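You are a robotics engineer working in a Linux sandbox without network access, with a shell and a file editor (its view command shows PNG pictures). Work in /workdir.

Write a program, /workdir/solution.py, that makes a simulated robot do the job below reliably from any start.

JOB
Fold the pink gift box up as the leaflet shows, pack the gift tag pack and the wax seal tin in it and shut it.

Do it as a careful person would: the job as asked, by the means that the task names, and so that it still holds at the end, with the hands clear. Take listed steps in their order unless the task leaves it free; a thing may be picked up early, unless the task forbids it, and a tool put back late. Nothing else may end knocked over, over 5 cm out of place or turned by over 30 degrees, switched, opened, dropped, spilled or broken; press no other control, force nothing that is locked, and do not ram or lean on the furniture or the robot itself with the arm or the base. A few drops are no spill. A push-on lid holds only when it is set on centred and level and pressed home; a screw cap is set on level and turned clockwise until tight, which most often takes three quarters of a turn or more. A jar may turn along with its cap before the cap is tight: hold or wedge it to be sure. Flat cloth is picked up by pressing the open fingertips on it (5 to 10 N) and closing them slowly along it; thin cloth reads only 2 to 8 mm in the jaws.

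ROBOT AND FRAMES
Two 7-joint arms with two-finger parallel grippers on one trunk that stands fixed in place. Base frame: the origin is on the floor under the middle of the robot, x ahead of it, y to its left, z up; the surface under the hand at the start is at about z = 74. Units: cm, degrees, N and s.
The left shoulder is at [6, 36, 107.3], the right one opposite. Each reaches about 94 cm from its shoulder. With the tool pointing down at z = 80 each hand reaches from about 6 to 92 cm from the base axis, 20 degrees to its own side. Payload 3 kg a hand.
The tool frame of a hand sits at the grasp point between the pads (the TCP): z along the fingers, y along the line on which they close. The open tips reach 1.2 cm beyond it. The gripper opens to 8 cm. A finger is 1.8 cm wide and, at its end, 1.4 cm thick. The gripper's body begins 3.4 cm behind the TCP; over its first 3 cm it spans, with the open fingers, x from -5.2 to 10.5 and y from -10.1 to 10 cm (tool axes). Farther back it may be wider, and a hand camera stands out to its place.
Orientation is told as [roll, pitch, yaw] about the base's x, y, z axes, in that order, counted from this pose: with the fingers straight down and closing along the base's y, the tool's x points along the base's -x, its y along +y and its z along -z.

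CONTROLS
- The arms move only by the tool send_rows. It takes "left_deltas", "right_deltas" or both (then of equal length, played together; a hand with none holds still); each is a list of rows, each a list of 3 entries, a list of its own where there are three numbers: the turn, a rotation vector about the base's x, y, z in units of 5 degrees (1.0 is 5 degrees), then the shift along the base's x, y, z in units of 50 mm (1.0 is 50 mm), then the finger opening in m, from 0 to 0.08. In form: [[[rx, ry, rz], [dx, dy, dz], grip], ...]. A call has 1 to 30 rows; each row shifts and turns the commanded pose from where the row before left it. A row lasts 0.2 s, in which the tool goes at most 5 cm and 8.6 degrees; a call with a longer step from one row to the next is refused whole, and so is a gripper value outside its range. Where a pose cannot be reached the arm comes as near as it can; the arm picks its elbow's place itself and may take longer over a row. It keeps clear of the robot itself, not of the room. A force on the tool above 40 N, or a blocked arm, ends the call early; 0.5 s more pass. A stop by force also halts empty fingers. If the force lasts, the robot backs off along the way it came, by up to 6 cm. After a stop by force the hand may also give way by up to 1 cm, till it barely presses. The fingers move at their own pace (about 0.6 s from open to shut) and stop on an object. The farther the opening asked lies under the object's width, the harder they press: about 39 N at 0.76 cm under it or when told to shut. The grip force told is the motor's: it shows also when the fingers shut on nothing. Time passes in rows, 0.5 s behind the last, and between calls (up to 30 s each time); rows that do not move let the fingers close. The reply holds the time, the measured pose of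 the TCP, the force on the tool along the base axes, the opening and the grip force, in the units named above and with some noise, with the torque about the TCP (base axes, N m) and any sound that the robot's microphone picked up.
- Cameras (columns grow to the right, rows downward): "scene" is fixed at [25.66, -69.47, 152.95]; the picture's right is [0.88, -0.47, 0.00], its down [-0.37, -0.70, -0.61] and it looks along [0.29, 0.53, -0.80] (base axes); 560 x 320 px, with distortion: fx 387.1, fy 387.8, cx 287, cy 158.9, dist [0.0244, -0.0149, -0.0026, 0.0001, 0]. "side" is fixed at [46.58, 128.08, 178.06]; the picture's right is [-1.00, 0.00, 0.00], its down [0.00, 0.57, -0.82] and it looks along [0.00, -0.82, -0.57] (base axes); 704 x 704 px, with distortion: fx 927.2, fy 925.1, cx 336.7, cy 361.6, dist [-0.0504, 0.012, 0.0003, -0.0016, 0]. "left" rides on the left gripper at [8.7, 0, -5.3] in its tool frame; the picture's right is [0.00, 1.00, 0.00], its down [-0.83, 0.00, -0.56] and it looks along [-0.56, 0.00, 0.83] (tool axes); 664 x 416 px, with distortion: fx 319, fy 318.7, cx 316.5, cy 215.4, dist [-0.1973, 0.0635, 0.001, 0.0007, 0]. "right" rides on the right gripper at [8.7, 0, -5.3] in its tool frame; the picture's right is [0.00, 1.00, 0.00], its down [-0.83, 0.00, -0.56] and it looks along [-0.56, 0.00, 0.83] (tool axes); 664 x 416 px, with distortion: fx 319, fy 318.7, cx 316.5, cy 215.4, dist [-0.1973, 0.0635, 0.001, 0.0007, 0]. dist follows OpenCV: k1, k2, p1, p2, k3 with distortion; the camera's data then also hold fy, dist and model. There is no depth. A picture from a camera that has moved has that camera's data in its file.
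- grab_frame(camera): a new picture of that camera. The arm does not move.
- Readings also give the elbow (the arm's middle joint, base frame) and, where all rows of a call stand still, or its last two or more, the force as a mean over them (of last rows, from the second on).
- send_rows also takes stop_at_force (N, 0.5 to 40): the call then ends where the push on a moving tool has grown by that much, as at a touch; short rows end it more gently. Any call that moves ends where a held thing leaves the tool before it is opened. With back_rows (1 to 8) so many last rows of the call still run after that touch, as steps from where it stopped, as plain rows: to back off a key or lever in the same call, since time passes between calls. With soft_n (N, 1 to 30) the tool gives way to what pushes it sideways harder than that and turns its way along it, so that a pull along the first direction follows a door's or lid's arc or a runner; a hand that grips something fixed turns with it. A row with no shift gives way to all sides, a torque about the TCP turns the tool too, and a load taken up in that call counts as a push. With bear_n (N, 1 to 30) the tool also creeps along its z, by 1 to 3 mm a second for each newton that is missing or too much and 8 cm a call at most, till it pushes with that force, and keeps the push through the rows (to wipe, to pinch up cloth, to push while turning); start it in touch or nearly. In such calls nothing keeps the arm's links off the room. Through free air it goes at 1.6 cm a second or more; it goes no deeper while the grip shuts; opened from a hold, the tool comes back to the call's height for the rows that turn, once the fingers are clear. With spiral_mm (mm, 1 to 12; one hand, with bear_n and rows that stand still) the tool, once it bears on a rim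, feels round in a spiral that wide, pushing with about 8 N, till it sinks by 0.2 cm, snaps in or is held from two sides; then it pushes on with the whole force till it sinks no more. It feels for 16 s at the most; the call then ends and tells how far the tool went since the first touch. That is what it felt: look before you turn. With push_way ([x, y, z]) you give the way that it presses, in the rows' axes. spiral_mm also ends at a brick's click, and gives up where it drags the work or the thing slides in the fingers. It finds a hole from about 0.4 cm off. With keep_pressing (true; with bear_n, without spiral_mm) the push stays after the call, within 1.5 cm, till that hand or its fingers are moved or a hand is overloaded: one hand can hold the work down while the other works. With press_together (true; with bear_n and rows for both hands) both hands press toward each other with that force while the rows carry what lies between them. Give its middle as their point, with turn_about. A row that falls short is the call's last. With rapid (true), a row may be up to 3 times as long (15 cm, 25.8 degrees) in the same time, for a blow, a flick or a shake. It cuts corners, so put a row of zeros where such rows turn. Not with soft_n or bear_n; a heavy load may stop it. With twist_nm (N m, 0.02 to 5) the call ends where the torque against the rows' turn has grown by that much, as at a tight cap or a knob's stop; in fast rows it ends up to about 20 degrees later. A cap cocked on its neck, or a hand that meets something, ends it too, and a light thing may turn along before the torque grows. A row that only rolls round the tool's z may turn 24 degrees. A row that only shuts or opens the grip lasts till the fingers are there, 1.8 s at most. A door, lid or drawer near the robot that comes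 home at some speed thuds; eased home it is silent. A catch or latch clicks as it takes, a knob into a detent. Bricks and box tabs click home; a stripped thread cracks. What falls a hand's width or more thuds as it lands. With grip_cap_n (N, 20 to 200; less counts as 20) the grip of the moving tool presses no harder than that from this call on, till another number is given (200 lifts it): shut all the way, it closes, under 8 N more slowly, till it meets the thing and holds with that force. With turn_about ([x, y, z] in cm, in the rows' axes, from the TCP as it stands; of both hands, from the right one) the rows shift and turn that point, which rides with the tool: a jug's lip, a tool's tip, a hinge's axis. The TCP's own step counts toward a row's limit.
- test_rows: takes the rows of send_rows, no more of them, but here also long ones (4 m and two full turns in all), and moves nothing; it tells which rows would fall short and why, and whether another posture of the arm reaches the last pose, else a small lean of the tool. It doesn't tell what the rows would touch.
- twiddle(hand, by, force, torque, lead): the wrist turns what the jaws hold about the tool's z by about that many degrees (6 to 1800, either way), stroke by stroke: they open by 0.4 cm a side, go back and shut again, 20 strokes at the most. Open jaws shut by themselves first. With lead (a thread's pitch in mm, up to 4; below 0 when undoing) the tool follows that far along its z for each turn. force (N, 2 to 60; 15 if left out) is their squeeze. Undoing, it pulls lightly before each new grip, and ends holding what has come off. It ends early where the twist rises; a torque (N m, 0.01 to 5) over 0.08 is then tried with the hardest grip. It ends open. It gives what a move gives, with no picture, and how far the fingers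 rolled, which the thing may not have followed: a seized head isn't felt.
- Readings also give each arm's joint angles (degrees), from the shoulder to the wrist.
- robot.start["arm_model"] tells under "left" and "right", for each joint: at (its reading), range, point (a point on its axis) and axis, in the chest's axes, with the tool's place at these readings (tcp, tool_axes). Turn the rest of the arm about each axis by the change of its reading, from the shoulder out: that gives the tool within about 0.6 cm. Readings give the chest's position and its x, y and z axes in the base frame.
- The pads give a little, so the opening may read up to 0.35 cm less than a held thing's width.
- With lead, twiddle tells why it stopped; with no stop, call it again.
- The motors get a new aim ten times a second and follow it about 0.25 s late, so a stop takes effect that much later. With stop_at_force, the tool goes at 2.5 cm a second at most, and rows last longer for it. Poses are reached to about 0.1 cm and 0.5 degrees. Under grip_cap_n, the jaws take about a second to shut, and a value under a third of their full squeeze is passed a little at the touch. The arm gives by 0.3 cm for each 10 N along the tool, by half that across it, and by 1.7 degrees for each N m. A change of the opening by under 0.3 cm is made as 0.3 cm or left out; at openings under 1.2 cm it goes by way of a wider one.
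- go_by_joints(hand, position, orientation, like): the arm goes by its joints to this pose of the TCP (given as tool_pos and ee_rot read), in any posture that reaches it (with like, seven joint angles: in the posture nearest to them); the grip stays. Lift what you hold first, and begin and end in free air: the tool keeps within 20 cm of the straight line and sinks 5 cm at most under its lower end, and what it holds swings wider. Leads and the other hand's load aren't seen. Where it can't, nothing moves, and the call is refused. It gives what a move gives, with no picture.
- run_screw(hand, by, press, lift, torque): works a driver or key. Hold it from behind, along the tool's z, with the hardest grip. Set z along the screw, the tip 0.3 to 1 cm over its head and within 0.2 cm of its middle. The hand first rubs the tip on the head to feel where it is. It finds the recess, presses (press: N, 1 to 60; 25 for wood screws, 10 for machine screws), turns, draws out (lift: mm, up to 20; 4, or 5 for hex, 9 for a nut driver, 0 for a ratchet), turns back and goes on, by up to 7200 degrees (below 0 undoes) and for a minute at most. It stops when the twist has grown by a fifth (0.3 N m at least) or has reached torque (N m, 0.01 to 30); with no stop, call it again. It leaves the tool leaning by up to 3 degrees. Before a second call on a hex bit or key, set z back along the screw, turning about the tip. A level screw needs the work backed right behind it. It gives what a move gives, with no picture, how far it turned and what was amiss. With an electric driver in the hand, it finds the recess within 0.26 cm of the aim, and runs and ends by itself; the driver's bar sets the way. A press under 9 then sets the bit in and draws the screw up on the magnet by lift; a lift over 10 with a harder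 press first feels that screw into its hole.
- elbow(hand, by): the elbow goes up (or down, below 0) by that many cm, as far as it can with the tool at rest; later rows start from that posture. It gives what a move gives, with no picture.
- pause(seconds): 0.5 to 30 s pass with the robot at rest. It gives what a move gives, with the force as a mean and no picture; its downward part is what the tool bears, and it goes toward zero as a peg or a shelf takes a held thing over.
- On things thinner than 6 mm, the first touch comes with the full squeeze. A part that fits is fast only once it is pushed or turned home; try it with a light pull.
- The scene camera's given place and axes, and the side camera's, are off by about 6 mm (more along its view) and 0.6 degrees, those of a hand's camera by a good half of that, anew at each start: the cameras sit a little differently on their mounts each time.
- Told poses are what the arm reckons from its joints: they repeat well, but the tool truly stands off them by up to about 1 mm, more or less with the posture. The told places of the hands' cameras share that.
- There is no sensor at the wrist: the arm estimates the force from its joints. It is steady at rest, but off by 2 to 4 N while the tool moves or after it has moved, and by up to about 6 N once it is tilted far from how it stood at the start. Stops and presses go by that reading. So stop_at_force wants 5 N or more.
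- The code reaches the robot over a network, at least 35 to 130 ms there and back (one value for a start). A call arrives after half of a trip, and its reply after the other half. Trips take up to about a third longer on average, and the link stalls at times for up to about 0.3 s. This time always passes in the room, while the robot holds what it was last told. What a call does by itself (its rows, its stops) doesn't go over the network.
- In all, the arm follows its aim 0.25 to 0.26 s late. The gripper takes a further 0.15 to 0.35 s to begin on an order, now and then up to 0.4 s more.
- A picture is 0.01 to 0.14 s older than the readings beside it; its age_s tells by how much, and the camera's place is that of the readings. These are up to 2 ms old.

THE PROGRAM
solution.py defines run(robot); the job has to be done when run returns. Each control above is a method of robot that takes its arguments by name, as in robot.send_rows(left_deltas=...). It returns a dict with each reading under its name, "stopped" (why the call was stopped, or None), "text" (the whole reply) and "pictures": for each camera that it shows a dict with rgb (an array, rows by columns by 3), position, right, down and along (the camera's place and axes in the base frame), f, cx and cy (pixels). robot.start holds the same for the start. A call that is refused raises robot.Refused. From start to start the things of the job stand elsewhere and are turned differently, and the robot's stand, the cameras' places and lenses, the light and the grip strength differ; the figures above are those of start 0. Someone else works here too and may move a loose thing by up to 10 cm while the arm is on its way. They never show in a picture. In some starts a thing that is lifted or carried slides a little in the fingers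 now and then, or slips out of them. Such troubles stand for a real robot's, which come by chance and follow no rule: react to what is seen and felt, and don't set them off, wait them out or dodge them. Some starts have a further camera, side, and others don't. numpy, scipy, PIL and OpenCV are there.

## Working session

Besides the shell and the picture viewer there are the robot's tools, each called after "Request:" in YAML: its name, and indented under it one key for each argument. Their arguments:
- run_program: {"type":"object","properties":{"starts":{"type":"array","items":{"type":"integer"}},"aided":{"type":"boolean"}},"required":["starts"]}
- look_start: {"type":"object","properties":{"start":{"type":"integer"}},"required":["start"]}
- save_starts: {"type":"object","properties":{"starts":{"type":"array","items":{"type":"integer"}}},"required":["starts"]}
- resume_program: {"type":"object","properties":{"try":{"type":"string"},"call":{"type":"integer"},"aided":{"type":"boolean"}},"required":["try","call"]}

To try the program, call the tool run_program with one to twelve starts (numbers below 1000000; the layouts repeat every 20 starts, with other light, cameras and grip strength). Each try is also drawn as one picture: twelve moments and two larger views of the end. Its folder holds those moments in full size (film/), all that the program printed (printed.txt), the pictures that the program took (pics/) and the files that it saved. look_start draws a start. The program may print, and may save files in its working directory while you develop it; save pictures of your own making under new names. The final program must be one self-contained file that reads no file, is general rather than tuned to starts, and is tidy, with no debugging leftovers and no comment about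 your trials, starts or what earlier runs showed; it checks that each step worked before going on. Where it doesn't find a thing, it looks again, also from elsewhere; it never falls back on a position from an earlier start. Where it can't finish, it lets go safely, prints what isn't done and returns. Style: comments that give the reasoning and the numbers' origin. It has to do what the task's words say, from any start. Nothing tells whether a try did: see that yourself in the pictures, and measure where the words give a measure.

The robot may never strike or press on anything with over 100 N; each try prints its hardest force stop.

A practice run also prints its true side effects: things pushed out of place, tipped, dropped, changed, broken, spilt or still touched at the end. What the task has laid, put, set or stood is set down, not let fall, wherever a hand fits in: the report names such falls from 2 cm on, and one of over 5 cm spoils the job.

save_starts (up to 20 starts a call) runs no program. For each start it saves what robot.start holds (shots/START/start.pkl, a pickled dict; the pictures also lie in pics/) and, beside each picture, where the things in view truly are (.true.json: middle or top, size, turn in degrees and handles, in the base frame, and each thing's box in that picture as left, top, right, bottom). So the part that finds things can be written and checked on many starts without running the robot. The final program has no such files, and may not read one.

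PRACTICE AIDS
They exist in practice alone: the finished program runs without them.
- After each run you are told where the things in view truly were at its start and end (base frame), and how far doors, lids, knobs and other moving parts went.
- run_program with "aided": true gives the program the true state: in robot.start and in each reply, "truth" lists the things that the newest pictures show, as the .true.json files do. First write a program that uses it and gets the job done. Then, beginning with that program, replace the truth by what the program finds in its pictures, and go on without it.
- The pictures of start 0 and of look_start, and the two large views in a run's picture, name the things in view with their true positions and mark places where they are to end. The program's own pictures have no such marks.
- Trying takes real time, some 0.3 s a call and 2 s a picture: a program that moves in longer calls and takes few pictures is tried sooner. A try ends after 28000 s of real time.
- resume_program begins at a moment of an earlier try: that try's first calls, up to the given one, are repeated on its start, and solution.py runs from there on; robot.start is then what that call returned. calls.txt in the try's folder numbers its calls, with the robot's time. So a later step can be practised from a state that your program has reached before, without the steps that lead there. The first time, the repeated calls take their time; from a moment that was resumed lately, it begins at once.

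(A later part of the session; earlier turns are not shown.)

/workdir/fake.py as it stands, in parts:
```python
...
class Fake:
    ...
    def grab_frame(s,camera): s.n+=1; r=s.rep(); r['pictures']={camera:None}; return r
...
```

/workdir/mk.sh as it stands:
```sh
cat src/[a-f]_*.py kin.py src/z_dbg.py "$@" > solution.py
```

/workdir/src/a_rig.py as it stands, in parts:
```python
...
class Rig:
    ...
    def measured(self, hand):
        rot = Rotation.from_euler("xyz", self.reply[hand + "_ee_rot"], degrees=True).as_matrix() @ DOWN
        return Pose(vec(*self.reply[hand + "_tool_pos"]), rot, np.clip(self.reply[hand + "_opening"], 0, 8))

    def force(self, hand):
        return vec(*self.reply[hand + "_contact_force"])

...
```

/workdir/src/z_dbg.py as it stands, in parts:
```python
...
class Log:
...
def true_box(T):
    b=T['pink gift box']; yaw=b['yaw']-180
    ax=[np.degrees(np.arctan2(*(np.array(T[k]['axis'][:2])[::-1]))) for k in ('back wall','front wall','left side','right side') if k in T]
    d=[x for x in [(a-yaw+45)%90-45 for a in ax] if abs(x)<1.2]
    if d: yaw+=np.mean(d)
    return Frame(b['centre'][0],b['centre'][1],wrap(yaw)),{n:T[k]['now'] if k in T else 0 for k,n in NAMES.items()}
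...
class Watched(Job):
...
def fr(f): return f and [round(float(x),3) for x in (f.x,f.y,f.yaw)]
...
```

```bash
cd /workdir && cat src/f_main.py
```

```text
# ------------------------------------------------------------------------------------------------------- the job

Item = namedtuple("Item", "name width length parking place yaw")
ITEM_HEIGHT, OVER_RIM = 1.7, RIM + 0.5
# In the box the pack lies across at the back and the tin before it, 1 cm clear of each other and of the flap's way.
ITEMS = (Item("gift tag pack", 5.2, 9.0, (42, 41), (0, -3.1), 0),
         Item("wax seal tin", 4.8, 4.8, (54, 39), (0, 2.9), -90))
SIDES = (1, -1)
# Joint angles for the two looking poses with the elbow swung out by about 40 degrees (worked out from the arm model).
SURVEY_POSTURE, LOOK_POSTURE = [-60, 31, 88, 105, -18, 95, 35], [-82, 43, 101, 151, -54, 54, -30]
LOOKOUTS = (53.5, 47, 60)    # how far ahead the hands stand for a view from high up: first choice, then the others
STRIP, BACK_STRIP = ("front wall", "wall top", "inner wall"), ("back wall", "lid", "flap")
AGREES = 0.8    # a true fit has nine tenths of its outline on the card's, a false one at most three quarters


def both(name, angle):
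    return {(name, s): angle for s in SIDES}


def side_up(s):
    """Folding a side over presses its ears on the flat panels, which bends them back a little."""
    return {("side", s): SIDE_REST, ("front ear", s): -24, ("back ear", s): -24}


class Job:
    def __init__(self, robot):
        self.rig = Rig(robot)
        self.box, self.angles = None, dict.fromkeys(PANELS, 0.0)
        self.items, self.room, self.bench = {}, None, None
        self.mounts = {hand: np.zeros(6) for hand in HANDS}

    # Looking

    def view(self, hand):
        return View(self.rig.picture(hand), self.rig.measured(hand), self.mounts[hand])

    def overview(self, x=LOOKOUTS[0]):
        """Both cameras look down from 42 cm, and between them see all of the table that the work needs."""
        rig = self.rig
        rig.rise(dict.fromkeys(HANDS, 12))
        rig.travel({hand: [Pose(vec(x, y, 110), turn("y", 24) @ DOWN, 8)] for hand, y in zip(HANDS, (20, -24))})
        rig.elbows_out(HANDS, SURVEY_POSTURE)
        return [self.view(hand) for hand in HANDS]

    def close_view(self):
        """From over the box's front, with the back hand out of sight behind the lid."""
        rig, box = self.rig, self.box
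        poses = {FRONT: box.pose((0, 9, 18), TO_FRONT, 8), BACK: box.pose((0, -35, 16), TO_BACK)}
        rig.travel({hand: [Pose(vec(*rig.told[hand].pos[:2], max(rig.told[hand].pos[2], TABLE + 12))), pose]
                    for hand, pose in poses.items()})
        rig.elbows_out(HANDS, LOOK_POSTURE)
        return [self.view(FRONT)]

    def fit(self, views, expected):
        """Fits the box near its last place or, failing that, wherever it is."""
        fit = fit_box(views, self.box, self.angles, expected)
        elsewhere = seek_box(views, fit.angles) if fit.agreement < AGREES else None
        if elsewhere:
            fit = max(fit, fit_box(views, elsewhere, self.angles, expected), key=lambda fit: fit.agreement)
        return fit

    def survey(self, expected=None):
        """Finds the box and the free room from high up."""
        for x, enough in zip(LOOKOUTS, (AGREES, 0.7, 0.5)):
            views = self.overview(x)
            fit = self.fit(views, expected or {})
            if fit.agreement > enough:
                self.box, self.angles = fit.box, fit.angles
                self.room = Room(views, self.box, self.angles)
                return views
        raise GiveUp("finding the box")

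    def look(self, expected=None):
        """Finds the box and its angles from close by. If it is not where it was, it is sought and looked at anew."""
        for enough in AGREES, AGREES, 0.7, 0.6:
            views = self.close_view()
            fit = fit_box(views, self.box, self.angles, expected or {})
            moved = np.linalg.norm(fit.box.origin - self.box.origin) > 4 or abs(wrap(fit.box.yaw - self.box.yaw)) > 15
            if fit.agreement < enough:
                self.box = self.fit(self.overview(), expected or {}).box
                continue
            self.box = fit.box
            if not moved:
                self.angles = fit.angles
                return views
        raise GiveUp("finding the box")

    def look_from_side(self, views, hand, v, height, unsure):
        """Adds a view across the box to those from its front, where the lid's and the flap's angles hardly show."""
        self.rig.travel({hand: [self.box.pose((-6, v, height), DOWN, 8)]})
        self.box, self.angles, _ = fit_box([*views, self.view(hand)], self.box, self.angles, unsure)

    def calibrate(self):
        """The cameras sit some millimetres off their told places. Views of the flat blank from three sides show by
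        how much, since that error turns with the hand and the blank does not."""
        rig, mounts = self.rig, list(self.mounts.values())
        for enough in 0.9, 0.8, 0.7:
            for mount in mounts:
                mount[:] = 0
            for x in LOOKOUTS:
                views = self.overview(x)
                self.box = seek_box(views, self.angles)
                if self.box:
                    break
            else:
                break
            over = vec(min(self.box.x, 50), max(self.box.y + 4, -10), TABLE + 21)    # within the left arm's reach
            rig.travel({BACK: [Pose(vec(48, -50, 108), DOWN)]})
            for yaw, aside in (0, (-5, 0, 0)), (-90, (0, 8, 0)), (-165, (4, 2, 0)):
                rig.travel({FRONT: [Pose(over + aside, turn("z", yaw) @ DOWN)]})
                views.append(self.view(FRONT))
            rig.travel({FRONT: [Pose(vec(48, 20, 100), TO_FRONT)]})
            fit = fine_fit(views, self.box, self.angles, mounts=mounts)
            if fit.agreement > enough:
                self.box, self.room = fit.box, Room(views[:2], fit.box, self.angles)
                return views[:2]
        raise GiveUp("finding the flat blank")

    # Trying

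    def back_off(self):
        """Lets go of the card, if a hand has it, and takes both hands up."""
        rig = self.rig
        for hand in HANDS:
            for _ in range(3):
                try:
                    rig.resync(hand)
                    if rig.told[hand].grip < 3 and rig.measured(hand).grip > 0.1:
                        rig.grip(hand, min(8, rig.measured(hand).grip + 2.5))
                    rig.rise({hand: 12})
                    break
                except Hitch:
                    continue

    def attempt(self, what, action):
        try:
            action()
            return True
        except Hitch as hitch:
            print(f"{what}: {hitch}")
            self.back_off()
            return False

    def insist(self, what, action):
        if not any(self.attempt(what, action) for _ in range(3)):
            raise GiveUp(what)

    def step(self, what, act, look, done, tries=4):
        """Does a step and looks at the result, until it is seen to be done."""
        for _ in range(tries):
            self.attempt(what, act)
            self.insist(what, look)
            if done():
                return
        raise GiveUp(what)

    def standing(self, *names, least):
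        return all(self.angles[name] >= least for name in names)

    def near(self, goal):
        return np.linalg.norm(self.box.origin - goal.origin) < 2.5 and abs(wrap(self.box.yaw - goal.yaw)) < 6

    # The loose things

    def spot(self, item, views):
        """Finds an item in these views, else from 35 cm over where it was last seen, else from high up."""
        def looks():
            yield views
            if item in self.items:
                self.rig.rise({FRONT: 24})
                self.rig.travel({FRONT: [Pose(self.items[item].world((0, 0, 28)) + (0, 6, 0), TO_FRONT, 8)]})
                yield [self.view(FRONT)]
            yield from map(self.overview, LOOKOUTS)

        best = Match(None, 0.0)
        for pictures in looks():
            best = max(best, find_item(item, pictures), key=lambda match: match.score)
            if best.score > 0.7:
                break
        if best.score < 0.5:
            raise GiveUp(f"finding the {item.name}")
        self.items[item] = best.place

    def hover_over(self, item):
        """Looks at an item from just over it, last thing before the grasp, since it may have been moved."""
        rig = self.rig
        for _ in range(5):
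            above = self.items[item].world((0, 0, 11))
            rig.rise({FRONT: 9})
            rig.travel({FRONT: [Pose(above, self.grasp_turn(item), 8)]})
            self.spot(item, [self.view(FRONT)])
            if np.linalg.norm(self.items[item].world((0, 0, 11)) - rig.told[FRONT].pos) < 2.5:
                return self.items[item]
        raise Hitch(f"the {item.name} is not where it can be seen from close by")

    def grasp_turn(self, item):
        spot = self.items[item]
        if item.length > item.width:
            return turn("z", wrap(spot.yaw + 45, 180) - 45) @ DOWN
        return turn("z", -90 if self.in_box(spot, 2) else -45) @ DOWN

    def in_box(self, spot, margin=0.0):
        u, v, _ = self.box.local(spot.origin)
        return abs(u) < HALF_U + margin and abs(v) < HALF_V + margin

    def carry(self, item, route, floor):
        """Picks an item up and takes it along `route` (x, y, the height of its underside, the hand's yaw) to set it
        down on a surface `floor` over the table. It is kept low, so that it falls little if it slips."""
        rig = self.rig
        spot = self.hover_over(item)
        base = CARD if self.in_box(spot) else 0
        grasp = TIP + 0.25                       # the fingertips 2.5 mm over what the item lies on
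        rig.move(FRONT, Pose(spot.world((0, 0, base + 8)), self.grasp_turn(item), item.width + (1.2 if base else 2.6)),
                 Pose(spot.world((0, 0, base + grasp + 2.2))))
        if not rig.move(FRONT, Pose(spot.world((0, 0, base + grasp))), stop_at_force=12):
            raise Hitch(f"a finger met something on its way down to the {item.name}")
        rig.grip(FRONT, 0, grip_cap_n=25)
        try:
            if abs(rig.measured(FRONT).grip - item.width + 0.1) > 0.6:
                raise Hitch(f"the jaws do not hold the {item.name} across")
            path = [Pose(vec(x, y, TABLE + height + grasp), turn("z", yaw) @ DOWN) for x, y, height, yaw in route]
            lift = max(route[0][2], OVER_RIM if base else 0)
            rig.move(FRONT, Pose(spot.world((0, 0, lift + grasp))), *path,
                     Pose(vec(*route[-1][:2], TABLE + floor + grasp + 2)), step=3, carrying=True)
        finally:
            if rig.measured(FRONT).grip > 2:
                with suppress(Hitch):
                    rig.move(FRONT, Pose(vec(*rig.told[FRONT].pos[:2], TABLE + floor + grasp)), stop_at_force=9)
                rig.grip(FRONT, min(8, rig.measured(FRONT).grip + 0.9))
            self.items[item] = Frame(*rig.told[FRONT].pos[:2])
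            rig.rise({FRONT: 9})

    def park(self, item):
        """The items lie where the blank has to go, so they wait at the far left."""
        def look():
            self.rig.grip(FRONT, 8)
            self.spot(item, [self.view(FRONT)])

        parking = self.room.free_spot(vec(*item.parking), item.length / 2 + 2)
        self.step(f"setting the {item.name} aside", lambda: self.carry(item, [(*parking, 2.4, item.yaw / 2)], 0), look,
                  lambda: self.items[item].y > parking[1] - 4, tries=5)

    def pack(self, item):
        def act():
            box = self.box
            route = [(0, 15, 2.4), (0, 14, OVER_RIM), (*item.place, OVER_RIM)]
            if self.in_box(self.items[item], 3):
                route = route[-1:]
            self.carry(item, [(*box.world((u, v, 0))[:2], height, box.yaw + item.yaw) for u, v, height in route], CARD)

        def done():
            return np.abs(self.box.local(self.items[item].origin)[:2] - item.place).max() < 1.2

        self.step(f"packing the {item.name}", act, lambda: self.spot(item, self.look()), done, tries=5)

    # The steps, in the leaflet's order

    def clear_table(self):
        def find_all():
            views = self.calibrate()
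            for item in ITEMS:
                self.spot(item, views)

        self.insist("finding the things", find_all)
        for item in ITEMS:
            self.park(item)
        self.insist("finding the blank", self.survey)

    def fold_first_side(self):
        """The side nearer to the robot is folded where the blank lies, and is then the handle to move it by."""
        s = -1 if abs(self.box.yaw) < 90 else 1

        def act():
            yaw = wrap(self.box.yaw, 180)
            upright = Frame(self.box.x, self.box.y, yaw, mirrored=yaw < 0)
            fold_side(self.rig, upright, s if abs(wrap(self.box.yaw - yaw)) < 90 else -s, self.angles["side", s])

        self.step("folding the first side up", act, lambda: self.survey(side_up(s)),
                  lambda: self.standing(("side", s), least=68))

    def place_blank(self):
        """The place of work is as far from the robot's body as leaves a hand 5 cm of room beyond the blank."""
        rig, s = self.rig, max(SIDES, key=lambda s: self.angles["side", s])
        beyond = GRID[self.room.taken & (GRID[..., 0] > 50) & (np.abs(GRID[..., 1]) < 30)][:, 0].min(initial=np.inf)
        self.bench = Frame(np.clip(beyond - 17.5, 42, 46), 3)

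        def act():
            box = self.box
            hand_yaw, stroke = wrap(box.yaw, 180) + 90, []
            for frame in self.room.slide(box, self.angles, self.bench):
                if stroke and not -5 < hand_yaw + wrap(frame.yaw - box.yaw) < 190:
                    break    # the end of the wrist's range; the rest takes a new grip
                stroke.append(frame)
            # The elbow is at its stop with the hand 31 cm from the shoulder, so a near wall is taken off its middle.
            v = max((0, 2.5, -2.5, 5, -5),
                    key=lambda v: min(34, np.linalg.norm(box.world((s * HALF_U, v, 0))[:2] - BACK_SHOULDER)))
            rig.travel({FRONT: [Pose(vec(45, 38, 105), TO_FRONT)], BACK: [Pose(rig.told[BACK].pos, TO_BACK)]})
            on_wall = pinch_side(rig, box, BACK, s, v, turn("z", hand_yaw - box.yaw) @ DOWN)
            rig.move(BACK, *map(on_wall, stroke), step=2)
            release(rig, BACK)
            rig.travel({BACK: [Pose(rig.told[BACK].pos + 8 * UP, TO_BACK)]})
            self.box = stroke[-1]

        self.step("bringing the blank between the hands", act, self.survey, lambda: self.near(self.bench), tries=5)

    def fold_second_side(self):
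        """The first side is done over if it leans out, as it may where the blank lay at the end of the arm's reach.
        From about 15 degrees on, that lifts its ear so far into the inner wall's way that the two jam."""
        def fold(s):
            self.step("folding the sides up", lambda: fold_side(self.rig, self.box, s, self.angles["side", s]),
                      lambda: self.look({**both("side", SIDE_REST), **side_up(s)}),
                      lambda: self.standing(("side", s), least=78))

        second, first = sorted(SIDES, key=lambda s: self.angles["side", s])
        fold(second)
        if not self.standing(("side", first), least=81):
            fold(first)

    def fold_front_ears(self):
        rig, ears = self.rig, both("front ear", 89)

        def act():
            box = self.box
            for s in SIDES:
                if not self.standing(("front ear", s), least=30):
                    rig.travel({FRONT: [box.pose((8 * s, 12, 8), TO_FRONT, 4.5)]})
                    pinch_side(rig, box, BACK, s, -6.5, TO_BACK, 4)
                    fold_ear(rig, box, FRONT, s, 1)
                    release(rig, BACK)

        self.step("folding the front ears in", act, lambda: self.look(ears), lambda: self.standing(*ears, least=30))
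        # Inside the outline, an ear's angle no longer shows. The pinch has almost straightened the back ears.
        self.angles.update({**ears, **both("back ear", -12)})

    def fold_front_wall(self):
        def act():
            lift_front(self.rig, self.box, raised=self.angles["front wall"] + self.angles["wall top"] / 2 > 5)

        self.step("folding the front wall up", act, lambda: self.look(dict(zip(STRIP, (47, 9, 8)))),
                  lambda: self.standing("front wall", least=35))

    def fold_inner_wall(self):
        def act():
            crease_inner_wall(self.rig, self.box, [self.angles[name] for name in STRIP])

        def done():
            return self.angles["front wall"] < 30 and sum(self.angles[name] for name in STRIP) > 60

        self.step("creasing the inner wall", act, lambda: self.look(dict(zip(STRIP, (16, 10, 53)))), done)

    def lock_inner_wall(self):
        """Unless its tabs hold, the front wall springs back to about 50 degrees."""
        def act():
            sprung = self.angles["front wall"] > 35 and sum(self.angles[name] for name in STRIP) > 130
            roll_front(self.rig, self.box, sprung)

        locked = dict(zip(STRIP, (89, 79, 100)))
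        self.step("locking the inner wall", act, lambda: self.look(locked),
                  lambda: self.standing("front wall", least=80), tries=6)
        self.angles.update({**locked, **both("side", 89), **both("front ear", 89)})

    def fold_back_ears(self):
        rig, ears = self.rig, both("back ear", 89)

        def act():
            box, rot = self.box, lean(-7, TO_FRONT)
            rig.travel({FRONT: [box.pose((0, 7.35, 8), rot, 0)], BACK: [box.pose((0, -13, 8), TO_BACK, 4.5)]})
            press(rig, box, FRONT, (0, 7.35, RIM), rot, 0, 20)
            for s in SIDES:
                if not self.standing(("back ear", s), least=30):
                    fold_ear(rig, box, BACK, s, -1)

        self.step("folding the back ears in", act, lambda: self.look(ears), lambda: self.standing(*ears, least=30))
        self.angles.update(ears)

    def move_box_along(self):
        """Brings the lid between the hands."""
        rig, goal = self.rig, Frame(self.bench.x + 1, 19)

        def act():
            on_wall = pinch_side(rig, self.box, FRONT, 1, 3, TO_FRONT)
            rig.move(FRONT, on_wall(goal), step=2)
            release(rig, FRONT)
            self.box = goal

        self.step("moving the box along", act, self.look, lambda: self.near(goal))

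    def lid_slope(self):
        return self.angles["back wall"] + self.angles["lid"]

    def look_at_lid(self, *angles):
        return self.look(dict(zip(BACK_STRIP, angles)))

    def fold_back_wall(self):
        rig = self.rig

        def push():
            push_back_up(rig, self.box)
            rig.wait(2.5)
            rig.move(BACK, behind_lid(self.box, 60, 12, 9.5), self.box.pose((0, -28, 9), lean(38, TO_BACK)))

        self.step("lifting the lid off the table", lambda: lift_back(rig, self.box, *map(self.angles.get, BACK_STRIP)),
                  lambda: self.look_at_lid(16, 18, FLAP_LIFTED), lambda: self.lid_slope() > 22)
        self.step("folding the back wall up", push, lambda: self.look_at_lid(38, 19, FLAP_LIFTED),
                  lambda: self.lid_slope() > 44)

    def fold_wings_and_flap(self):
        """These creases need the table behind them, so the lid is laid back for them and then stood up again."""
        rig, wings = self.rig, both("wing", 93)

        def act():
            box = self.box
            rig.travel({BACK: [box.pose((9, -33, 8), TO_BACK, 0)]})
            hold_lid(rig, box, self.angles["back wall"], self.angles["lid"])
            for s in SIDES:
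                if not self.standing(("wing", s), least=80):
                    wing, beside = Flap(box, (WING_U * s, -24.2), (s, 0), WING, TO_BACK), (9.5 * s, -27, 6.5)
                    rig.travel({BACK: [box.pose(beside, TO_BACK)]})
                    fold_over(rig, BACK, wing, self.angles["wing", s], 170)
                    rig.travel({BACK: [box.pose(beside, TO_BACK)]})
            # The flap is bent less, so that it springs against the front wall from inside and holds the lid.
            if not self.standing("flap", least=48):
                fold_over(rig, BACK, lid_flap(rig, box), self.angles["flap"], 125, 15)
            rig.travel({BACK: [box.pose((4.7, -35, 8), DOWN)]})

        def look():
            strip = dict(zip(BACK_STRIP, (12, 12, FLAP_REST)))
            self.look_from_side(self.look({**wings, **strip}), BACK, -24, 22, strip)

        def swing(what, far, rest, done):
            self.step(what, lambda: swing_lid(rig, self.box, [self.angles[name] for name in BACK_STRIP], far, rest),
                      lambda: self.look_at_lid(*rest), done)

        swing("laying the lid back", (0, 24, 24), (10, 19, FLAP_LIFTED), lambda: self.lid_slope() < 42)
        self.angles["flap"] = FLAP_LIFTED    # as the hands have left it, whatever the view from the front made of it
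        self.step("folding the lid's wings and flap in", act, look,
                  lambda: self.standing(*wings, least=80) and self.standing("flap", least=48))
        swing("standing the lid up again", (78, 22, 42), (26, 16, FLAP_REST), lambda: self.lid_slope() > 30)

    def pack_items(self):
        for item in ITEMS:
            self.pack(item)

    def shut_box(self):
        rig, level = self.rig, {"back wall": 87, "lid": 93}

        def act():
            box = self.box
            if self.lid_slope() < 168:
                shut_lid(rig, box)
            else:
                rig.travel({FRONT: [box.pose((0, 16, 12), TO_FRONT)]})
                rig.travel({BACK: [behind_lid(box, 90, 60, 10.7, 10)]})
            press_lid(rig, box)

        def look():
            views = self.look(level)
            if self.lid_slope() > 160:
                self.look_from_side(views, FRONT, 0, 13, {"lid": level["lid"]})

        self.step("shutting the lid", act, look, lambda: self.lid_slope() > 178)

    STEPS = (clear_table, fold_first_side, place_blank, fold_second_side, fold_front_ears, fold_front_wall,
             fold_inner_wall, lock_inner_wall, fold_back_ears, move_box_along, fold_back_wall, fold_wings_and_flap,
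             pack_items, shut_box)


def run(robot):
    job, to_do = Job(robot), list(Job.STEPS)
    try:
        while to_do:
            to_do[0](job)
            del to_do[0]
        print("The box is folded, packed and shut.")
    except (GiveUp, robot.Refused) as trouble:
        print(f"Stopped at: {trouble}. Not done:", ", ".join(step.__name__.replace("_", " ") for step in to_do))
    job.back_off()
```

```bash
cd /workdir && cat src/z_dbg.py; cat tmp/lift.py tmp/x.py; cat rs.py jl.py tmp/g.py tmp/ed.py; ls runs | tail -30
```

```text
import pickle
np.set_printoptions(precision=2, suppress=True)
NAMES={'left side':('side',1),'right side':('side',-1),'left front ear':('front ear',1),'right front ear':('front ear',-1),'left back ear':('back ear',1),'right back ear':('back ear',-1),'left lid wing':('wing',1),'right lid wing':('wing',-1),'lid flap':'flap','front wall':'front wall','wall top':'wall top','inner wall':'inner wall','back wall':'back wall','lid':'lid'}
def short(n): return (''.join(w[0] for w in n[0].split())+'+-'[n[1]<0]) if isinstance(n,tuple) else {'lid':'LID','flap':'FL'}.get(n,''.join(w[0] for w in n.split()).upper())
class Log:
    def __init__(s,robot): s._r=robot; s.start=robot.start; s.Refused=robot.Refused; s.n=OFFSET; s.t=0; s.T={}; s.f=open('joints.txt','w'); s.note(robot.start); s.pics=0
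    def note(s,r): s.T.update({t['name'].replace('pink gift box ',''):t for t in r.get('truth',[])})
    def show(s,cam='side'):
        s.grab_frame(camera=cam); b,a=true_box(s.T); print(f'   ({s.n}) {b.x:.1f} {b.y:.1f} {b.yaw:.1f}',' '.join(f'{short(n)}={x:.0f}' for n,x in a.items() if abs(x)>1.5 and abs(x-s.a.get(n,0))>1.5)); s.a=a
    a={}
    def __getattr__(s,k):
        f=getattr(s._r,k)
        def g(**kw):
            r=f(**kw); s.n+=1; s.t=r.get('time_s',s.t)
            if k=='grab_frame':
                s.note(r); pickle.dump((r['pictures'][kw['camera']],kw['camera'],dict(s.T)),open(f'v{s.n:03d}.pkl','wb'))
            elif 'left_joint angles' in r:
                jl,jr=r['left_joint angles'],r['right_joint angles']
                s.f.write(f"{s.n} {r['time_s']} {jl} {jr} {gap(jl,jr,r['left_opening'],r['right_opening'])} P {r['left_tool_pos']} {r['right_tool_pos']} F {r['left_contact_force']} {r['right_contact_force']} op {r['left_opening']} {r['right_opening']} {r['stopped'] or ''}\n"); s.f.flush()
                odd=[l[:10]+l[-75:] if len(l)>85 else l for l in r.get('text','').split('\n') if l.startswith('heard') or 'reach' in l or 'short' in l]
                if odd: print('  ',s.n,*odd)
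                if TRACE[0]<=s.n<=TRACE[1]: s.show()
            return r
        return g
def true_box(T):
    b=T['pink gift box']; yaw=b['yaw']-180
    ax=[np.degrees(np.arctan2(*(np.array(T[k]['axis'][:2])[::-1]))) for k in ('back wall','front wall','left side','right side') if k in T]
    d=[x for x in [(a-yaw+45)%90-45 for a in ax] if abs(x)<1.2]
    if d: yaw+=np.mean(d)
    return Frame(b['centre'][0],b['centre'][1],wrap(yaw)),{n:T[k]['now'] if k in T else 0 for k,n in NAMES.items()}
def true_item(T,item):
    t=T.get(item.name); return t and Frame(*t['centre'][:2],t['yaw']+90)
class Watched(Job):
    def tell(self,tag,names,q=None):
        R=self.rig.robot; b=self.box; out=f'[{R.n}|{R.t:.0f}]{tag} {b.x:.1f} {b.y:.1f} {b.yaw:.1f} q{LASTQ[0]:.2f}'
        if 'pink gift box' in R.T:
            tb,ta=true_box(R.T); e=tb.local(b.origin); out+=f' err {e[0]:.2f} {e[1]:.2f} {wrap(b.yaw-tb.yaw):.1f} '+' '.join(f'{short(n)}={self.angles[n]:.0f}/{ta[n]:.0f}' for n in names or [])
        else: out+=' '+' '.join(f'{short(n)}={self.angles[n]:.0f}' for n in names or [])
        print(out)
    def look(self,expected=None): v=super().look(expected); self.tell('',expected); return v
    def look_from_side(self,*a): super().look_from_side(*a); self.tell('side',a[-1])
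    def survey(self,expected=None): v=super().survey(expected); self.tell('S',expected); return v
    def calibrate(self):
        v=super().calibrate(); self.tell('C',[]); print('   mounts',*[np.r_[m[:3],np.degrees(m[3:])] for m in self.mounts.values()]); return v
    def spot(self,item,views):
        super().spot(item,views); f=self.items[item]; t=true_item(self.rig.robot.T,item)
        print(f'   {self.rig.robot.n} {item.name.split()[-1]} {f.x:.1f} {f.y:.1f} {f.yaw:.0f} s{LASTQ[1]:.2f}', f'err {f.x-t.x:.1f} {f.y-t.y:.1f}' if t else '')
LASTQ=[0,0]
_find_item=find_item
def find_item(*a): m=_find_item(*a); LASTQ[1]=m.score; return m
_fit_box,_fine_fit=fit_box,fine_fit
def fit_box(*a,**k): f=_fit_box(*a,**k); LASTQ[0]=f.agreement; return f
def fine_fit(*a,**k): f=_fine_fit(*a,**k); LASTQ[0]=f.agreement; return f
TRACE=(0,-1); OFFSET=0; FIRST=0; LAST=99; STATE=None; RELOOK=False
def fr(f): return f and [round(float(x),3) for x in (f.x,f.y,f.yaw)]
def state(job): return dict(box=fr(job.box),bench=fr(job.bench),angles={k:round(float(a),1) for k,a in job.angles.items()},mounts={h:m.round(5).tolist() for h,m in job.mounts.items()},items=[fr(job.items.get(i)) for i in ITEMS],grips={h:float(p.grip) for h,p in job.rig.told.items()})
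def setup(job):
    if not STATE: return
    job.box=Frame(*STATE['box']); job.bench=STATE['bench'] and Frame(*STATE['bench']); job.angles=STATE['angles']
    for h,m in STATE['mounts'].items(): job.mounts[h][:]=m
    job.items={i:Frame(*f) for i,f in zip(ITEMS,STATE['items']) if f}
    if FIRST<=2: job.survey()
    elif RELOOK: job.look()
def run(robot):
    job=Watched(Log(robot)); setup(job); f=open('states.txt','w')
    try:
        for k,s in enumerate(Job.STEPS):
            if FIRST<=k<=LAST: f.write(f'{k} {job.rig.robot.n} {state(job)}\n'); f.flush(); print('==',k,s.__name__); s(job)
        print('DONE',job.angles['back wall'],job.angles['lid'])
    except (GiveUp,Hitch) as e: print('GAVE UP',e)
def from_truth(job):
    R=job.rig.robot; job.overview(); 
    for c in HANDS: R.grab_frame(camera=c)
    job.box,a=true_box(R.T); job.angles.update(a); job.bench=Frame(job.box.x,3)
    job.items={i:true_item(R.T,i) or Frame(*i.parking) for i in ITEMS}
def sides(job,tag=''):
    R=job.rig.robot; R.grab_frame(camera='scene'); a=true_box(R.T)[1]; print(tag,R.n,' '.join(f"{short(n)}={a[n]:.0f}" for n in a if n[0] in('side','front ear','back ear') or n in STRIP))
def run(robot):
    R=Log(robot); job=Watched(R); rig=job.rig
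    R.grab_frame(camera='left'); R.grab_frame(camera='right'); R.grab_frame(camera='scene')
    box,a=true_box(R.T); rig.told[FRONT]=rig.told[FRONT]._replace(grip=0)
    flap = Flap(box, (1.2, HALF_V), (0, 1), 9.05, DOWN)
    d=(rig.told[FRONT].pos - flap.edge(0, 0).pos)@box.axes; flap.hinge=flap.hinge+vec(0,d[1]+0.08,d[2]); print('hinge',flap.hinge,rig.force(FRONT))
    def tr(tag):
        f=rig.force(FRONT); R.grab_frame(camera='left'); a=true_box(R.T)[1]; print(tag,*[round(a[n]) for n in STRIP],'F',round(f[1]),round(f[2]),end=' | ')
    push=0.6
    rig.move(FRONT, *[flap.edge(0, share * push) for share in (0.6, 0.9, 0.9)], *[flap.edge(a, push) for a in (1, 3, 6, *range(10, 41, 5))]); tr('raised')
    flap.hinge[1]+=ERR
    def polar(a, radius, tilt): return leading(box, flap.hinge[1] + radius * cos(a) - sin(tilt), radius * sin(a) - cos(tilt), 0, tilt)
    rig.move(FRONT, leading(box, 17.5, 4, 0, 0), leading(box, 17.5, 1, 0, 0), leading(box, 17.3, 0.25, 0, 0)); tr('rest')
    for part in PATH: rig.move(FRONT,*[polar(*p) for p in part]); tr(part[-1][0])
    rig.wait(1); rig.move(FRONT, polar(75, 9.5, 12), polar(55, 11, 20)); rig.wait(2); tr('end')
OLD=[(8,8.85,0),(13,8.75,3)]+[(a,8.75,min(22,a/2.5)) for a in range(20,101,10)]
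NEW=[(8,8.85,0),(13,8.8,10),(20,8.9,18),(30,9.05,22),(40,9.1,22),(50,9,22)]+[(a,8.85,22) for a in (60,72,84,96)]
def parts(P): return [P[:4],P[4:5],P[5:7],P[7:]]
ERR=0; PATH=parts(OLD)
# python rs.py RUN FIRST LAST [extra]: builds for resuming RUN at the start of step FIRST
import sys,glob,subprocess
run=glob.glob(f'/workdir/runs/{sys.argv[1]}*')[0]
for l in open(run+'/states.txt'):
    k,n,st=l.split(' ',2)
    if k==sys.argv[2]: break
else: sys.exit('no such step')
open('/workdir/tmp/x.py','w').write(f'OFFSET={n}; FIRST={k}; LAST={sys.argv[3]}; STATE={st}\n'+(sys.argv[4] if len(sys.argv)>4 else '')+'\n')
subprocess.run('sh mk.sh tmp/x.py',shell=True,cwd='/workdir'); print(run.split('/')[-1],'call',n)
import sys,glob,re
run=glob.glob(f'/workdir/runs/{sys.argv[1]}*')[0]; a,b=int(sys.argv[2]),int(sys.argv[3]); mode=sys.argv[4] if len(sys.argv)>4 else 'p'
for l in open(run+'/joints.txt'):
    n=int(l.split()[0])
    if not a<=n<=b: continue
    L=[eval(x) for x in re.findall(r'\[[^\]]*\]',l)[:6]]; g=re.search(r'\((-?[\d.]+), \(',l).group(1); op=re.search(r'op (\S+) (\S+)(.*)',l).groups()
    f=lambda v,k=1:' '.join(f'{x:.{k}f}' for x in v)
    if mode=='j': print(n,f(L[0],0),'|',f(L[1],0),'gap',g)
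    elif mode=='l': print(n,f(L[2],2),'F',f(L[4],0),op[0],'gap',g,op[2][:28])
    elif mode=='r': print(n,f(L[3],2),'F',f(L[5],0),op[1],'gap',g,op[2][:28])
    else: print(n,'L',f(L[2],2),'F',f(L[4],0),op[0],'| R',f(L[3],2),'F',f(L[5],0),op[1],'gap',g,op[2][:28])
exec(open('vt.py').read())
box=Frame(42.4,3,0)
ql=[-22.1, 42.5, 48.3, 132.1, -40.3, 40.9, 57.0]; qr=[-31.8, 66.8, 64.4, 134.3, -91.0, 49.2, 8.0]
fp=[leading(box,3.7,5.1,4.2,12)]+[trailing(box,*p) for p in ((8.6, 3.4, 3.9, 12), (8.4, 2.7, 3.7, 12), (8.1, 2.0, 3.1, 10), (7.9, 1.7, 2.1, 8), (7.9, 1.8, 1.5, 6))]
a=fp[-1]; b=box.pose((0.2,EAR_V,1.2),turn('y',17)@DOWN,1.5)
r=Rotation.from_matrix(b.rot@a.rot.T).as_rotvec(degrees=True)
fp+=[Pose(a.pos+(b.pos-a.pos)*t,spin(r,t)@a.rot,1.5) for t in (.33,.67,1)]+[box.pose((0.2,EAR_V+.1,0.3),turn('y',17)@DOWN,1)]
QL=[ik('left',p.pos,p.rot,ql,200)[0] for p in fp]
for u,v,yaw,ln,g in [(-3.6,-4.9,0,7,3.6),(-3.6,-5.4,0,7,3.6),(-3.6,-4.9,-8,7,3.6),(-4.2,-4.9,-8,7,2.4),(-4.2,-5.1,-10,7,2.4),(-4.2,-4.9,-15,7,2.4),(-4.2,-5.3,-10,7,2.4),(-4.2,-5.3,0,7,2.4)]:
    p=box.pose((u,v,CARD),turn('z',yaw)@lean(ln,TO_BACK),g); q=ik('right',p.pos,p.rot,qr,200)[0]
    G=[gap(l,q,f.grip,g) for l,f in zip(QL,fp)]
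    print(u,v,yaw,ln,g,[x[0] for x in G],min(G)[1:])
def sub(path, a, b):
    s=open(path).read(); assert s.count(a)==1,(path,a,s.count(a)); open(path,'w').write(s.replace(a,b))
def cut(path, a, b, new):
    s=open(path).read(); i=s.index(a); j=s.index(b,i); open(path,'w').write(s[:i]+new+s[j:])
D,F,C,A,B='src/d_fold.py','src/f_main.py','src/c_vision.py','src/a_rig.py','src/b_model.py'
088_start209
088_start211
088_start212
088_start214
088_start215
088_start218
089_start205
090_start207
091_start207
092_start207
093_start205
094_start205
095_start205
096_start221
096_start222
096_start224
096_start225
096_start227
096_start229
096_start232
096_start233
096_start236
096_start238
097_start229
097_start232
098_start229
099_start232
100_start232
101_start232
102_start232
```

```bash
cd /workdir && sed -n 138,162p runs/096_start232/calls.txt | cut -c1-260; for r in 099 100 101 102; do echo == $r; cat runs/${r}_start232/printed.txt | cut -c1-400; done; echo; cat runs/097_start232/printed.txt | cut -c1-200 | head -50
```

```text
138 239.4 s send_rows
139 242.9 s send_rows
140 244.0 s go_by_joints
141 244.1 s grab_frame
142 248.7 s send_rows
143 249.6 s send_rows
144 251.3 s send_rows
145 252.9 s send_rows
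146 254.4 s send_rows
147 256.3 s send_rows
148 257.9 s send_rows
149 258.6 s send_rows
150 261.2 s send_rows
151 263.0 s send_rows
152 266.1 s send_rows
153 269.5 s send_rows
154 271.0 s pause
155 272.4 s send_rows
156 276.5 s send_rows
157 277.2 s send_rows
158 277.2 s grab_frame
159 282.6 s send_rows
160 283.5 s send_rows
161 284.7 s send_rows
162 287.6 s send_rows
== 099
   (1) 42.2 2.7 -1.1 s+=86 s-=86 fe+=88 fe-=87 be+=-17 be-=-19 FW=37 WT=27 IW=8
   (2) 42.2 2.7 -1.1 
   (3) 42.2 2.7 -1.1 
tip [ 0.04 12.06  5.59] along 2.373467246055152 across 0.061503959334331754 [-18.3, 0.1, -1.1] 0.22 31.7 [-0.3  1.4 -0.8] [ 1.4 -0.1 -1.3]
None
== 100
   (1) 42.2 2.8 -0.6 s+=86 s-=86 fe+=88 fe-=88 be-=-19
[-1.  12.6  1.4]   (13) 42.2 2.9 -0.6 be+=-17
[ 0.1 13.9 -0.2]   (15) 42.2 2.9 -0.6 
[-1.9 12.1 -1.2]   (17) 42.3 2.8 -1.1 FW=3 WT=3 IW=3
[-1.   9.7  1.1]   (19) 42.3 2.8 -1.1 FW=6 WT=9 IW=9
[-0.4  6.8  1.3]   (21) 42.3 2.8 -1.1 FW=13 WT=14 IW=13
[0.5 4.3 1.9]   (23) 42.3 2.8 -1.1 FW=23
[0.4 3.2 2. ]   (25) 42.3 2.8 -0.6 FW=28
[-0.7  1.1 -1.3]   (27) 42.2 2.8 -0.6 FW=7
[-1.5  6.3 -0.8]   (29) 42.3 2.8 -0.6 
[-2.4  9.2  0.3]   (31) 42.3 2.8 -1.1 FW=15 WT=3 IW=2
[0.3 9.9 2.9]   (33) 42.3 2.8 -1.1 FW=26 WT=14 IW=12
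[-0.6  4.9 -0.7]   (35) 42.3 2.8 -1.1 FW=52 WT=9 IW=8
[-0.8  3.3 -1.1]   (37) 42.3 2.8 -1.1 FW=77 WT=6 IW=5
[-0.2  7.3 -2.1]   (39) 42.3 2.8 -1.1 fe+=96 fe-=95 FW=91 WT=18 IW=12
   (42) 42.3 2.8 -1.1 fe+=88 fe-=88 FW=47 WT=5
== 101
   (1) 42.2 2.9 -0.6 s+=86 s-=86 fe+=88 fe-=88 be+=-17 FW=37 WT=23 IW=4
[3|278] 42.3 2.8 -0.7 q0.98 err 0.11 -0.05 -0.1 FW=37/37 WT=15/23 IW=13/4
== 102
hinge [1.2  7.8  0.23] [ 0.9  3.2 -0.7]
raised 1 1 1 F 2 -1 | rest 1 1 1 F 0 2 | 30 7 22 15 F 10 2 | 40 9 38 15 F 8 0 | 60 29 46 13 F 6 0 | 100 76 47 10 F 4 2 | end 38 23 1 F 1 0 | 

== 0 clear_table
[15|24]C 43.0 -27.9 -15.5 q1.00 err 0.18 0.04 0.3 
   mounts [-0.04  0.09 -0.48 -0.37  0.03 -0.09] [ 0.26  0.23  0.58  0.19 -0.18 -0.2 ]
   15 pack 33.8 8.0 176 s0.87 err 0.1 -0.2
   15 tin 46.7 4.0 0 s0.90 err -0.0 -0.0
   18 pack 33.8 8.2 176 s0.81 err 0.1 -0.0
   27 pack 42.2 41.0 0 s0.82 err 0.2 0.0
   30 tin 46.8 4.1 0 s0.91 err 0.1 0.1
   39 tin 54.0 38.9 0 s0.91 err -0.1 0.0
[44|70]S 43.0 -28.0 -15.4 q1.00 err 0.20 0.00 0.3 
== 1 fold_first_side
[64|110]S 43.0 -28.0 -15.6 q0.99 err 0.16 -0.04 0.1 s-=87/89 fe-=-27/-27 be-=-26/-27
== 2 place_blank
[77|135]S 42.4 3.1 0.3 q0.94 err 0.01 0.07 0.3 
== 3 fold_second_side
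[95|174] 42.3 3.0 -0.5 q0.98 err 0.04 0.04 -0.1 s+=87/88 s-=87/88 fe+=-21/-20 be+=-17/0
== 4 fold_front_ears
[123|221] 42.5 3.0 -0.7 q0.98 err 0.02 0.08 -0.3 fe+=90/88 fe-=90/88
== 5 fold_front_wall
[139|251] 42.5 2.9 -0.8 q0.97 err 0.03 0.03 0.3 FW=46/47 WT=5/6 IW=3/1
== 6 fold_inner_wall
[150|273] 42.6 2.8 -0.5 q0.95 err 0.15 0.00 0.2 FW=16/18 WT=15/6 IW=52/56
== 7 lock_inner_wall
   179 heard: click, click
[184|319] 42.4 2.9 -0.1 q0.99 err 0.04 -0.06 0.2 FW=91/89 WT=79/79 IW=100/100
DONE 0.07963501938456542 0.07740475577253914
```

```bash
cd /workdir && ls runs/096_start232 runs/096_start232/pics | head -60; cat runs/096_start232/printed.txt
```

```text
runs/096_start232:
calls.txt
film
film.png
pics
printed.txt
solution.py

runs/096_start232/pics:
000_left.json
000_left.png
000_right.json
000_right.png
000_scene.json
000_scene.png
000_side.json
000_side.png
006_left.json
006_left.png
007_right.json
007_right.png
011_left.json
011_left.png
014_left.json
014_left.png
016_left.json
016_left.png
022_left.json
022_left.png
033_left.json
033_left.png
037_left.json
037_left.png
048_left.json
048_left.png
052_left.json
052_left.png
061_left.json
061_left.png
065_left.json
065_left.png
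076_left.json
076_left.png
081_left.json
081_left.png
082_right.json
082_right.png
106_left.json
106_left.png
107_right.json
107_right.png
120_left.json
120_left.png
121_right.json
121_right.png
142_left.json
142_left.png
172_left.json
172_left.png
192_left.json
setting the gift tag pack aside: stopped in row 7 (left hand): the held thing left the tool
setting the wax seal tin aside: the jaws do not hold the wax seal tin across
locking the inner wall: stopped in row 2 (left hand): the force on the tool passed its limit at 47 N (the readings are from after the stop)
locking the inner wall: stopped in row 1 (left hand): the force on the tool passed its limit at 52 N (the readings are from after the stop)
locking the inner wall: stopped in row 2 (left hand): the force on the tool passed its limit at 41 N (the readings are from after the stop)
locking the inner wall: stopped in row 2 (left hand): the force on the tool passed its limit at 54 N (the readings are from after the stop)
locking the inner wall: stopped in row 2 (left hand): the force on the tool passed its limit at 54 N (the readings are from after the stop)
locking the inner wall: stopped in row 2 (left hand): the force on the tool passed its limit at 50 N (the readings are from after the stop)
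Stopped at: locking the inner wall. Not done: lock inner wall, fold back ears, move box along, fold back wall, fold wings and flap, pack items, shut box
```

```bash
cd /workdir && cat > tmp/x.py <<'E'
def run(robot):
    s=robot.start; print(s['left_tool_pos'],s['left_contact_force'],s['left_ee_rot'],s['stopped'],s['right_tool_pos'],s['right_contact_force'])
E
sh mk.sh tmp/x.py; python jl.py 097_start232 124 137 p; grep -c . runs/097_start232/joints.txt
```

```text
124 L 43.95 21.99 84.25 F -1 -1 1 0.03 | R 42.47 -3.14 83.23 F 2 -5 -2 6.97 gap 9.5  
125 L 43.96 21.92 84.25 F -0 -0 1 0.03 | R 42.52 -1.84 81.68 F 1 -3 0 6.97 gap 8.2  
126 L 43.95 21.96 84.25 F 0 -0 1 0.03 | R 42.54 -1.87 75.65 F 2 -3 6 6.97 gap 9.9  
127 L 43.93 21.95 84.26 F 0 -0 1 0.03 | R 42.54 -1.86 75.61 F 1 -8 26 6.97 gap 9.9  
128 L 43.89 19.12 81.26 F 0 0 0 0.03 | R 42.55 -1.85 75.61 F 0 -7 26 6.97 gap 6.0  
129 L 43.89 19.21 75.53 F -2 2 10 0.0 | R 42.55 -1.84 75.61 F 1 -7 26 6.97 gap 5.3  
130 L 43.86 21.67 75.40 F 0 2 0 0.03 | R 42.55 -1.83 75.61 F 0 -7 26 6.97 gap 7.7  
131 L 43.88 21.08 75.36 F -0 4 -0 0.0 | R 42.56 -1.83 75.61 F 1 -7 26 6.97 gap 7.0  stopped in row 11 (left han
132 L 43.88 21.08 75.35 F -0 4 -0 0.0 | R 42.56 -1.83 75.61 F 1 -7 26 6.97 gap 7.0  stopped in row 5 (left hand
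133 L 43.90 18.55 81.27 F -2 4 0 0.0 | R 42.58 -1.85 75.61 F 1 -8 26 6.97 gap 5.7  
134 L 43.84 10.65 82.29 F -0 7 -1 0.0 | R 42.58 -1.84 75.62 F 1 -7 27 6.97 gap 2.0  
135 L 43.83 10.58 82.33 F 0 6 -1 0.0 | R 42.59 -1.84 75.61 F 1 -7 26 6.97 gap 2.0  
136 L 43.90 18.22 82.83 F 0 -0 1 0.03 | R 42.59 -1.82 75.61 F 2 -6 28 6.97 gap 9.2  
137 L 42.69 11.85 93.25 F -1 0 -1 8.0 | R 42.08 -31.98 90.21 F 2 0 -2 6.97 gap 31.9  
164
```

Request:
resume_program:
  try: "096_start232"
  call: 147

```text
start 232: the program ran to its end; ended at 256 s after 0 calls; force stops 0; side effects: gift box is still touched; gift box inner is still touched; picture: runs/103_start232/film.png
truly, at the start (base frame, cm): pink gift box middle [42.8, -27.9, 74.1], turned 164.0 degrees; gift tag pack middle [33.7, 8.2, 74.8], turned 85.0 degrees; pink gift box inside top [42.8, -28.1, 74.3], turned 164.0 degrees; wax seal tin middle [46.7, 4.0, 74.8], turned -109.0 degrees; iron type holder middle [64.0, -1.0, 75.0], turned -90.0 degrees; pink gift box back wall middle [40.2, -37.4, 74.1], turned to -0.0 degrees (shut 90.0, open 0.0); pink gift box left back ear middle [50.1, -40.1, 74.1], turned to 0.0 degrees (shut 90.0, open 0.0); pink gift box lid middle [37.7, -46.4, 74.1], turned to 0.0 degrees (shut 90.0, open 0.0); pink gift box left lid wing middle [46.6, -49.1, 74.1], turned to 0.0 degrees (shut 90.0, open 0.0); pink gift box left side middle [52.8, -30.7, 74.1], turned to 0.0 degrees (shut 90.0, open 0.0); pink gift box right back ear middle [30.3, -34.6, 74.1], turned to 0.0 degrees (shut 90.0, open 0.0); pink gift box inner wall middle [46.8, -13.7, 74.1], turned to 0.0 degrees (shut 90.0, open 0.0); pink gift box right lid wing middle [28.6, -44.1, 74.1], turned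 to 0.0 degrees (shut 90.0, open 0.0); pink gift box lid flap middle [35.3, -54.9, 74.1], turned to 0.0 degrees (shut 90.0, open 0.0); pink gift box wall top middle [46.2, -16.1, 74.1], turned to -0.0 degrees (shut 90.0, open 0.0); pink gift box right side middle [32.9, -25.1, 74.1], turned to 0.0 degrees (shut 90.0, open 0.0)
truly, at the end (base frame, cm): pink gift box middle [42.2, 2.9, 74.1], turned 179.0 degrees; gift tag pack middle [41.6, 41.0, 74.8], turned 90.0 degrees; pink gift box inside top [42.2, 2.7, 74.3], turned 179.0 degrees; pink gift box inner wall middle [42.4, 17.7, 74.1], turned to 0.0 degrees (shut 90.0, open 0.0); pink gift box wall top middle [42.4, 15.2, 74.1], turned to -0.0 degrees (shut 90.0, open 0.0); pink gift box back wall middle [42.1, -6.9, 74.1], turned to 0.2 degrees (shut 90.0, open 0.0); pink gift box front wall middle [42.4, 12.7, 74.1], turned to -0.1 degrees (shut 90.0, open 0.0); pink gift box left side middle [50.6, 2.8, 76.3], turned to 85.7 degrees (shut 90.0, open 0.0); pink gift box right side middle [34.0, 3.0, 76.3], turned to 86.3 degrees (shut 90.0, open 0.0); pink gift box left front ear middle [48.0, 10.2, 76.5], turned to 87.9 degrees (shut 90.0, open 0.0); pink gift box left back ear middle [51.2, -6.9, 76.2], turned to -17.3 degrees (shut 90.0, open 0.0); pink gift box right back ear middle [33.0, -6.6, 76.2], turned to -18.9 degrees (shut 90.0, open 0.0); pink gift box right front ear middle [36.8, 10.4, 76.5], turned to 87.6 degrees (shut 90.0, open 0.0); pink gift box lid middle [42.0, -16.2, 74.2], turned to -0.1 degrees (shut 90.0, open 0.0); pink gift box left lid wing middle [51.3, -16.6, 74.2], turned to 0.0 degrees (shut 90.0, open 0.0); pink gift box right lid wing middle [32.7, -16.4, 74.2], turned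 to 0.0 degrees (shut 90.0, open 0.0)
truly, parts that move: pink gift box back wall turns from 90 (shut) to 0 (open) degrees: -0 at the start, -0 to 0.2 on the way, 0.2 at the end; pink gift box left back ear turns from 90 (shut) to 0 (open) degrees: 0 at the start, -17.3 to 0 on the way, -17.3 at the end; pink gift box lid turns from 90 (shut) to 0 (open) degrees: 0 at the start, -0.1 to 0 on the way, -0.1 at the end; pink gift box left lid wing turns from 90 (shut) to 0 (open) degrees: 0 at the start, 0 to 0 on the way, 0 at the end; pink gift box left side turns from 90 (shut) to 0 (open) degrees: 0 at the start, 0 to 85.7 on the way, 85.7 at the end; pink gift box right back ear turns from 90 (shut) to 0 (open) degrees: 0 at the start, -18.9 to 0 on the way, -18.9 at the end; pink gift box inner wall turns from 90 (shut) to 0 (open) degrees: 0 at the start, 0 to 0 on the way, 0 at the end; pink gift box right lid wing turns from 90 (shut) to 0 (open) degrees: 0 at the start, 0 to 0 on the way, 0 at the end
[43.67, 19.11, 75.54] [-3.0, 2.0, 10.1] [0.2, -0.4, -0.9] None [42.23, -2.0, 75.58] [-0.9, -7.3, 25.3]
```

```bash
cd /workdir && cat > tmp/x.py <<'E'
def run(robot):
    R=Log(robot); job=Watched(R); rig=job.rig; hand=FRONT
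    def p(t): print(t,rig.measured(hand).pos,rig.told[hand].pos,rig.force(hand),rig.reply['stopped'])
    rig.told[FRONT]=rig.told[FRONT]._replace(grip=0)
    p('start')
    R.grab_frame(camera='left'); box,a=true_box(R.T); print(fr(box))
E
sh mk.sh tmp/x.py; for r in runs/08[23]_start*; do python - $r <<'E'
import sys,re
r=sys.argv[1]
try: st=[l.split(' ',2)[:2] for l in open(r+'/states.txt')]
except Exception: sys.exit()
n=[int(b) for a,b in st if a=='5']
if not n: sys.exit()
n=n[0]; out=[]
for l in open(r+'/joints.txt'):
    k=int(l.split()[0])
    if n+6<=k<=n+11:
        L=[eval(x) for x in re.findall(r'\[[^\]]*\]',l)[:6]]
        out.append(f"{L[2][1]:.2f},{L[2][2]:.2f} F{L[4][1]:.0f},{L[4][2]:.0f}")
print(r[5:],' | '.join(out))
E
done
```

```text
082_start109 19.19,75.54 F1,9 | 21.71,75.36 F2,0 | 20.97,75.42 F3,0 | 20.97,75.41 F3,1 | 18.51,81.15 F6,1 | 10.61,82.26 F6,-3
082_start111 19.06,75.52 F-0,7 | 21.61,75.42 F0,-1 | 21.58,75.35 F-0,-1 | 20.95,75.39 F2,-0 | 20.94,75.39 F2,0 | 18.46,81.17 F4,2
082_start112 19.06,81.28 F0,0 | 19.07,75.48 F1,10 | 21.61,75.34 F-0,-0 | 20.87,75.32 F1,0 | 20.87,75.33 F1,-0 | 18.41,81.17 F4,0
082_start114 18.78,75.50 F1,10 | 21.30,75.36 F0,1 | 20.81,75.39 F3,0 | 20.80,75.38 F3,-0 | 18.34,81.16 F5,3 | 10.39,82.26 F8,-1
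083_start115 19.13,75.51 F3,10 | 21.66,75.32 F2,0 | 20.90,75.34 F4,1 | 20.90,75.33 F3,2 | 18.42,81.23 F3,3 | 10.48,82.35 F4,-0
083_start116 19.17,75.53 F2,7 | 21.66,75.36 F1,-1 | 20.89,75.40 F2,2 | 20.89,75.38 F2,-0 | 18.45,81.18 F4,-1 | 10.44,82.29 F6,-2
083_start118 18.75,75.51 F2,10 | 21.29,75.43 F2,2 | 21.24,75.33 F2,3 | 20.86,75.37 F4,2 | 20.84,75.36 F4,2 | 18.40,81.14 F7,4
083_start119 19.31,75.54 F2,9 | 21.80,75.40 F2,1 | 21.03,75.48 F4,-0 | 21.03,75.48 F4,0 | 18.54,81.17 F5,1 | 10.61,82.20 F8,-0
083_start132 19.26,75.50 F2,10 | 21.71,75.35 F-1,1 | 20.99,75.39 F0,1 | 20.98,75.37 F2,0 | 18.49,81.18 F2,-0 | 10.51,82.28 F3,-2
```

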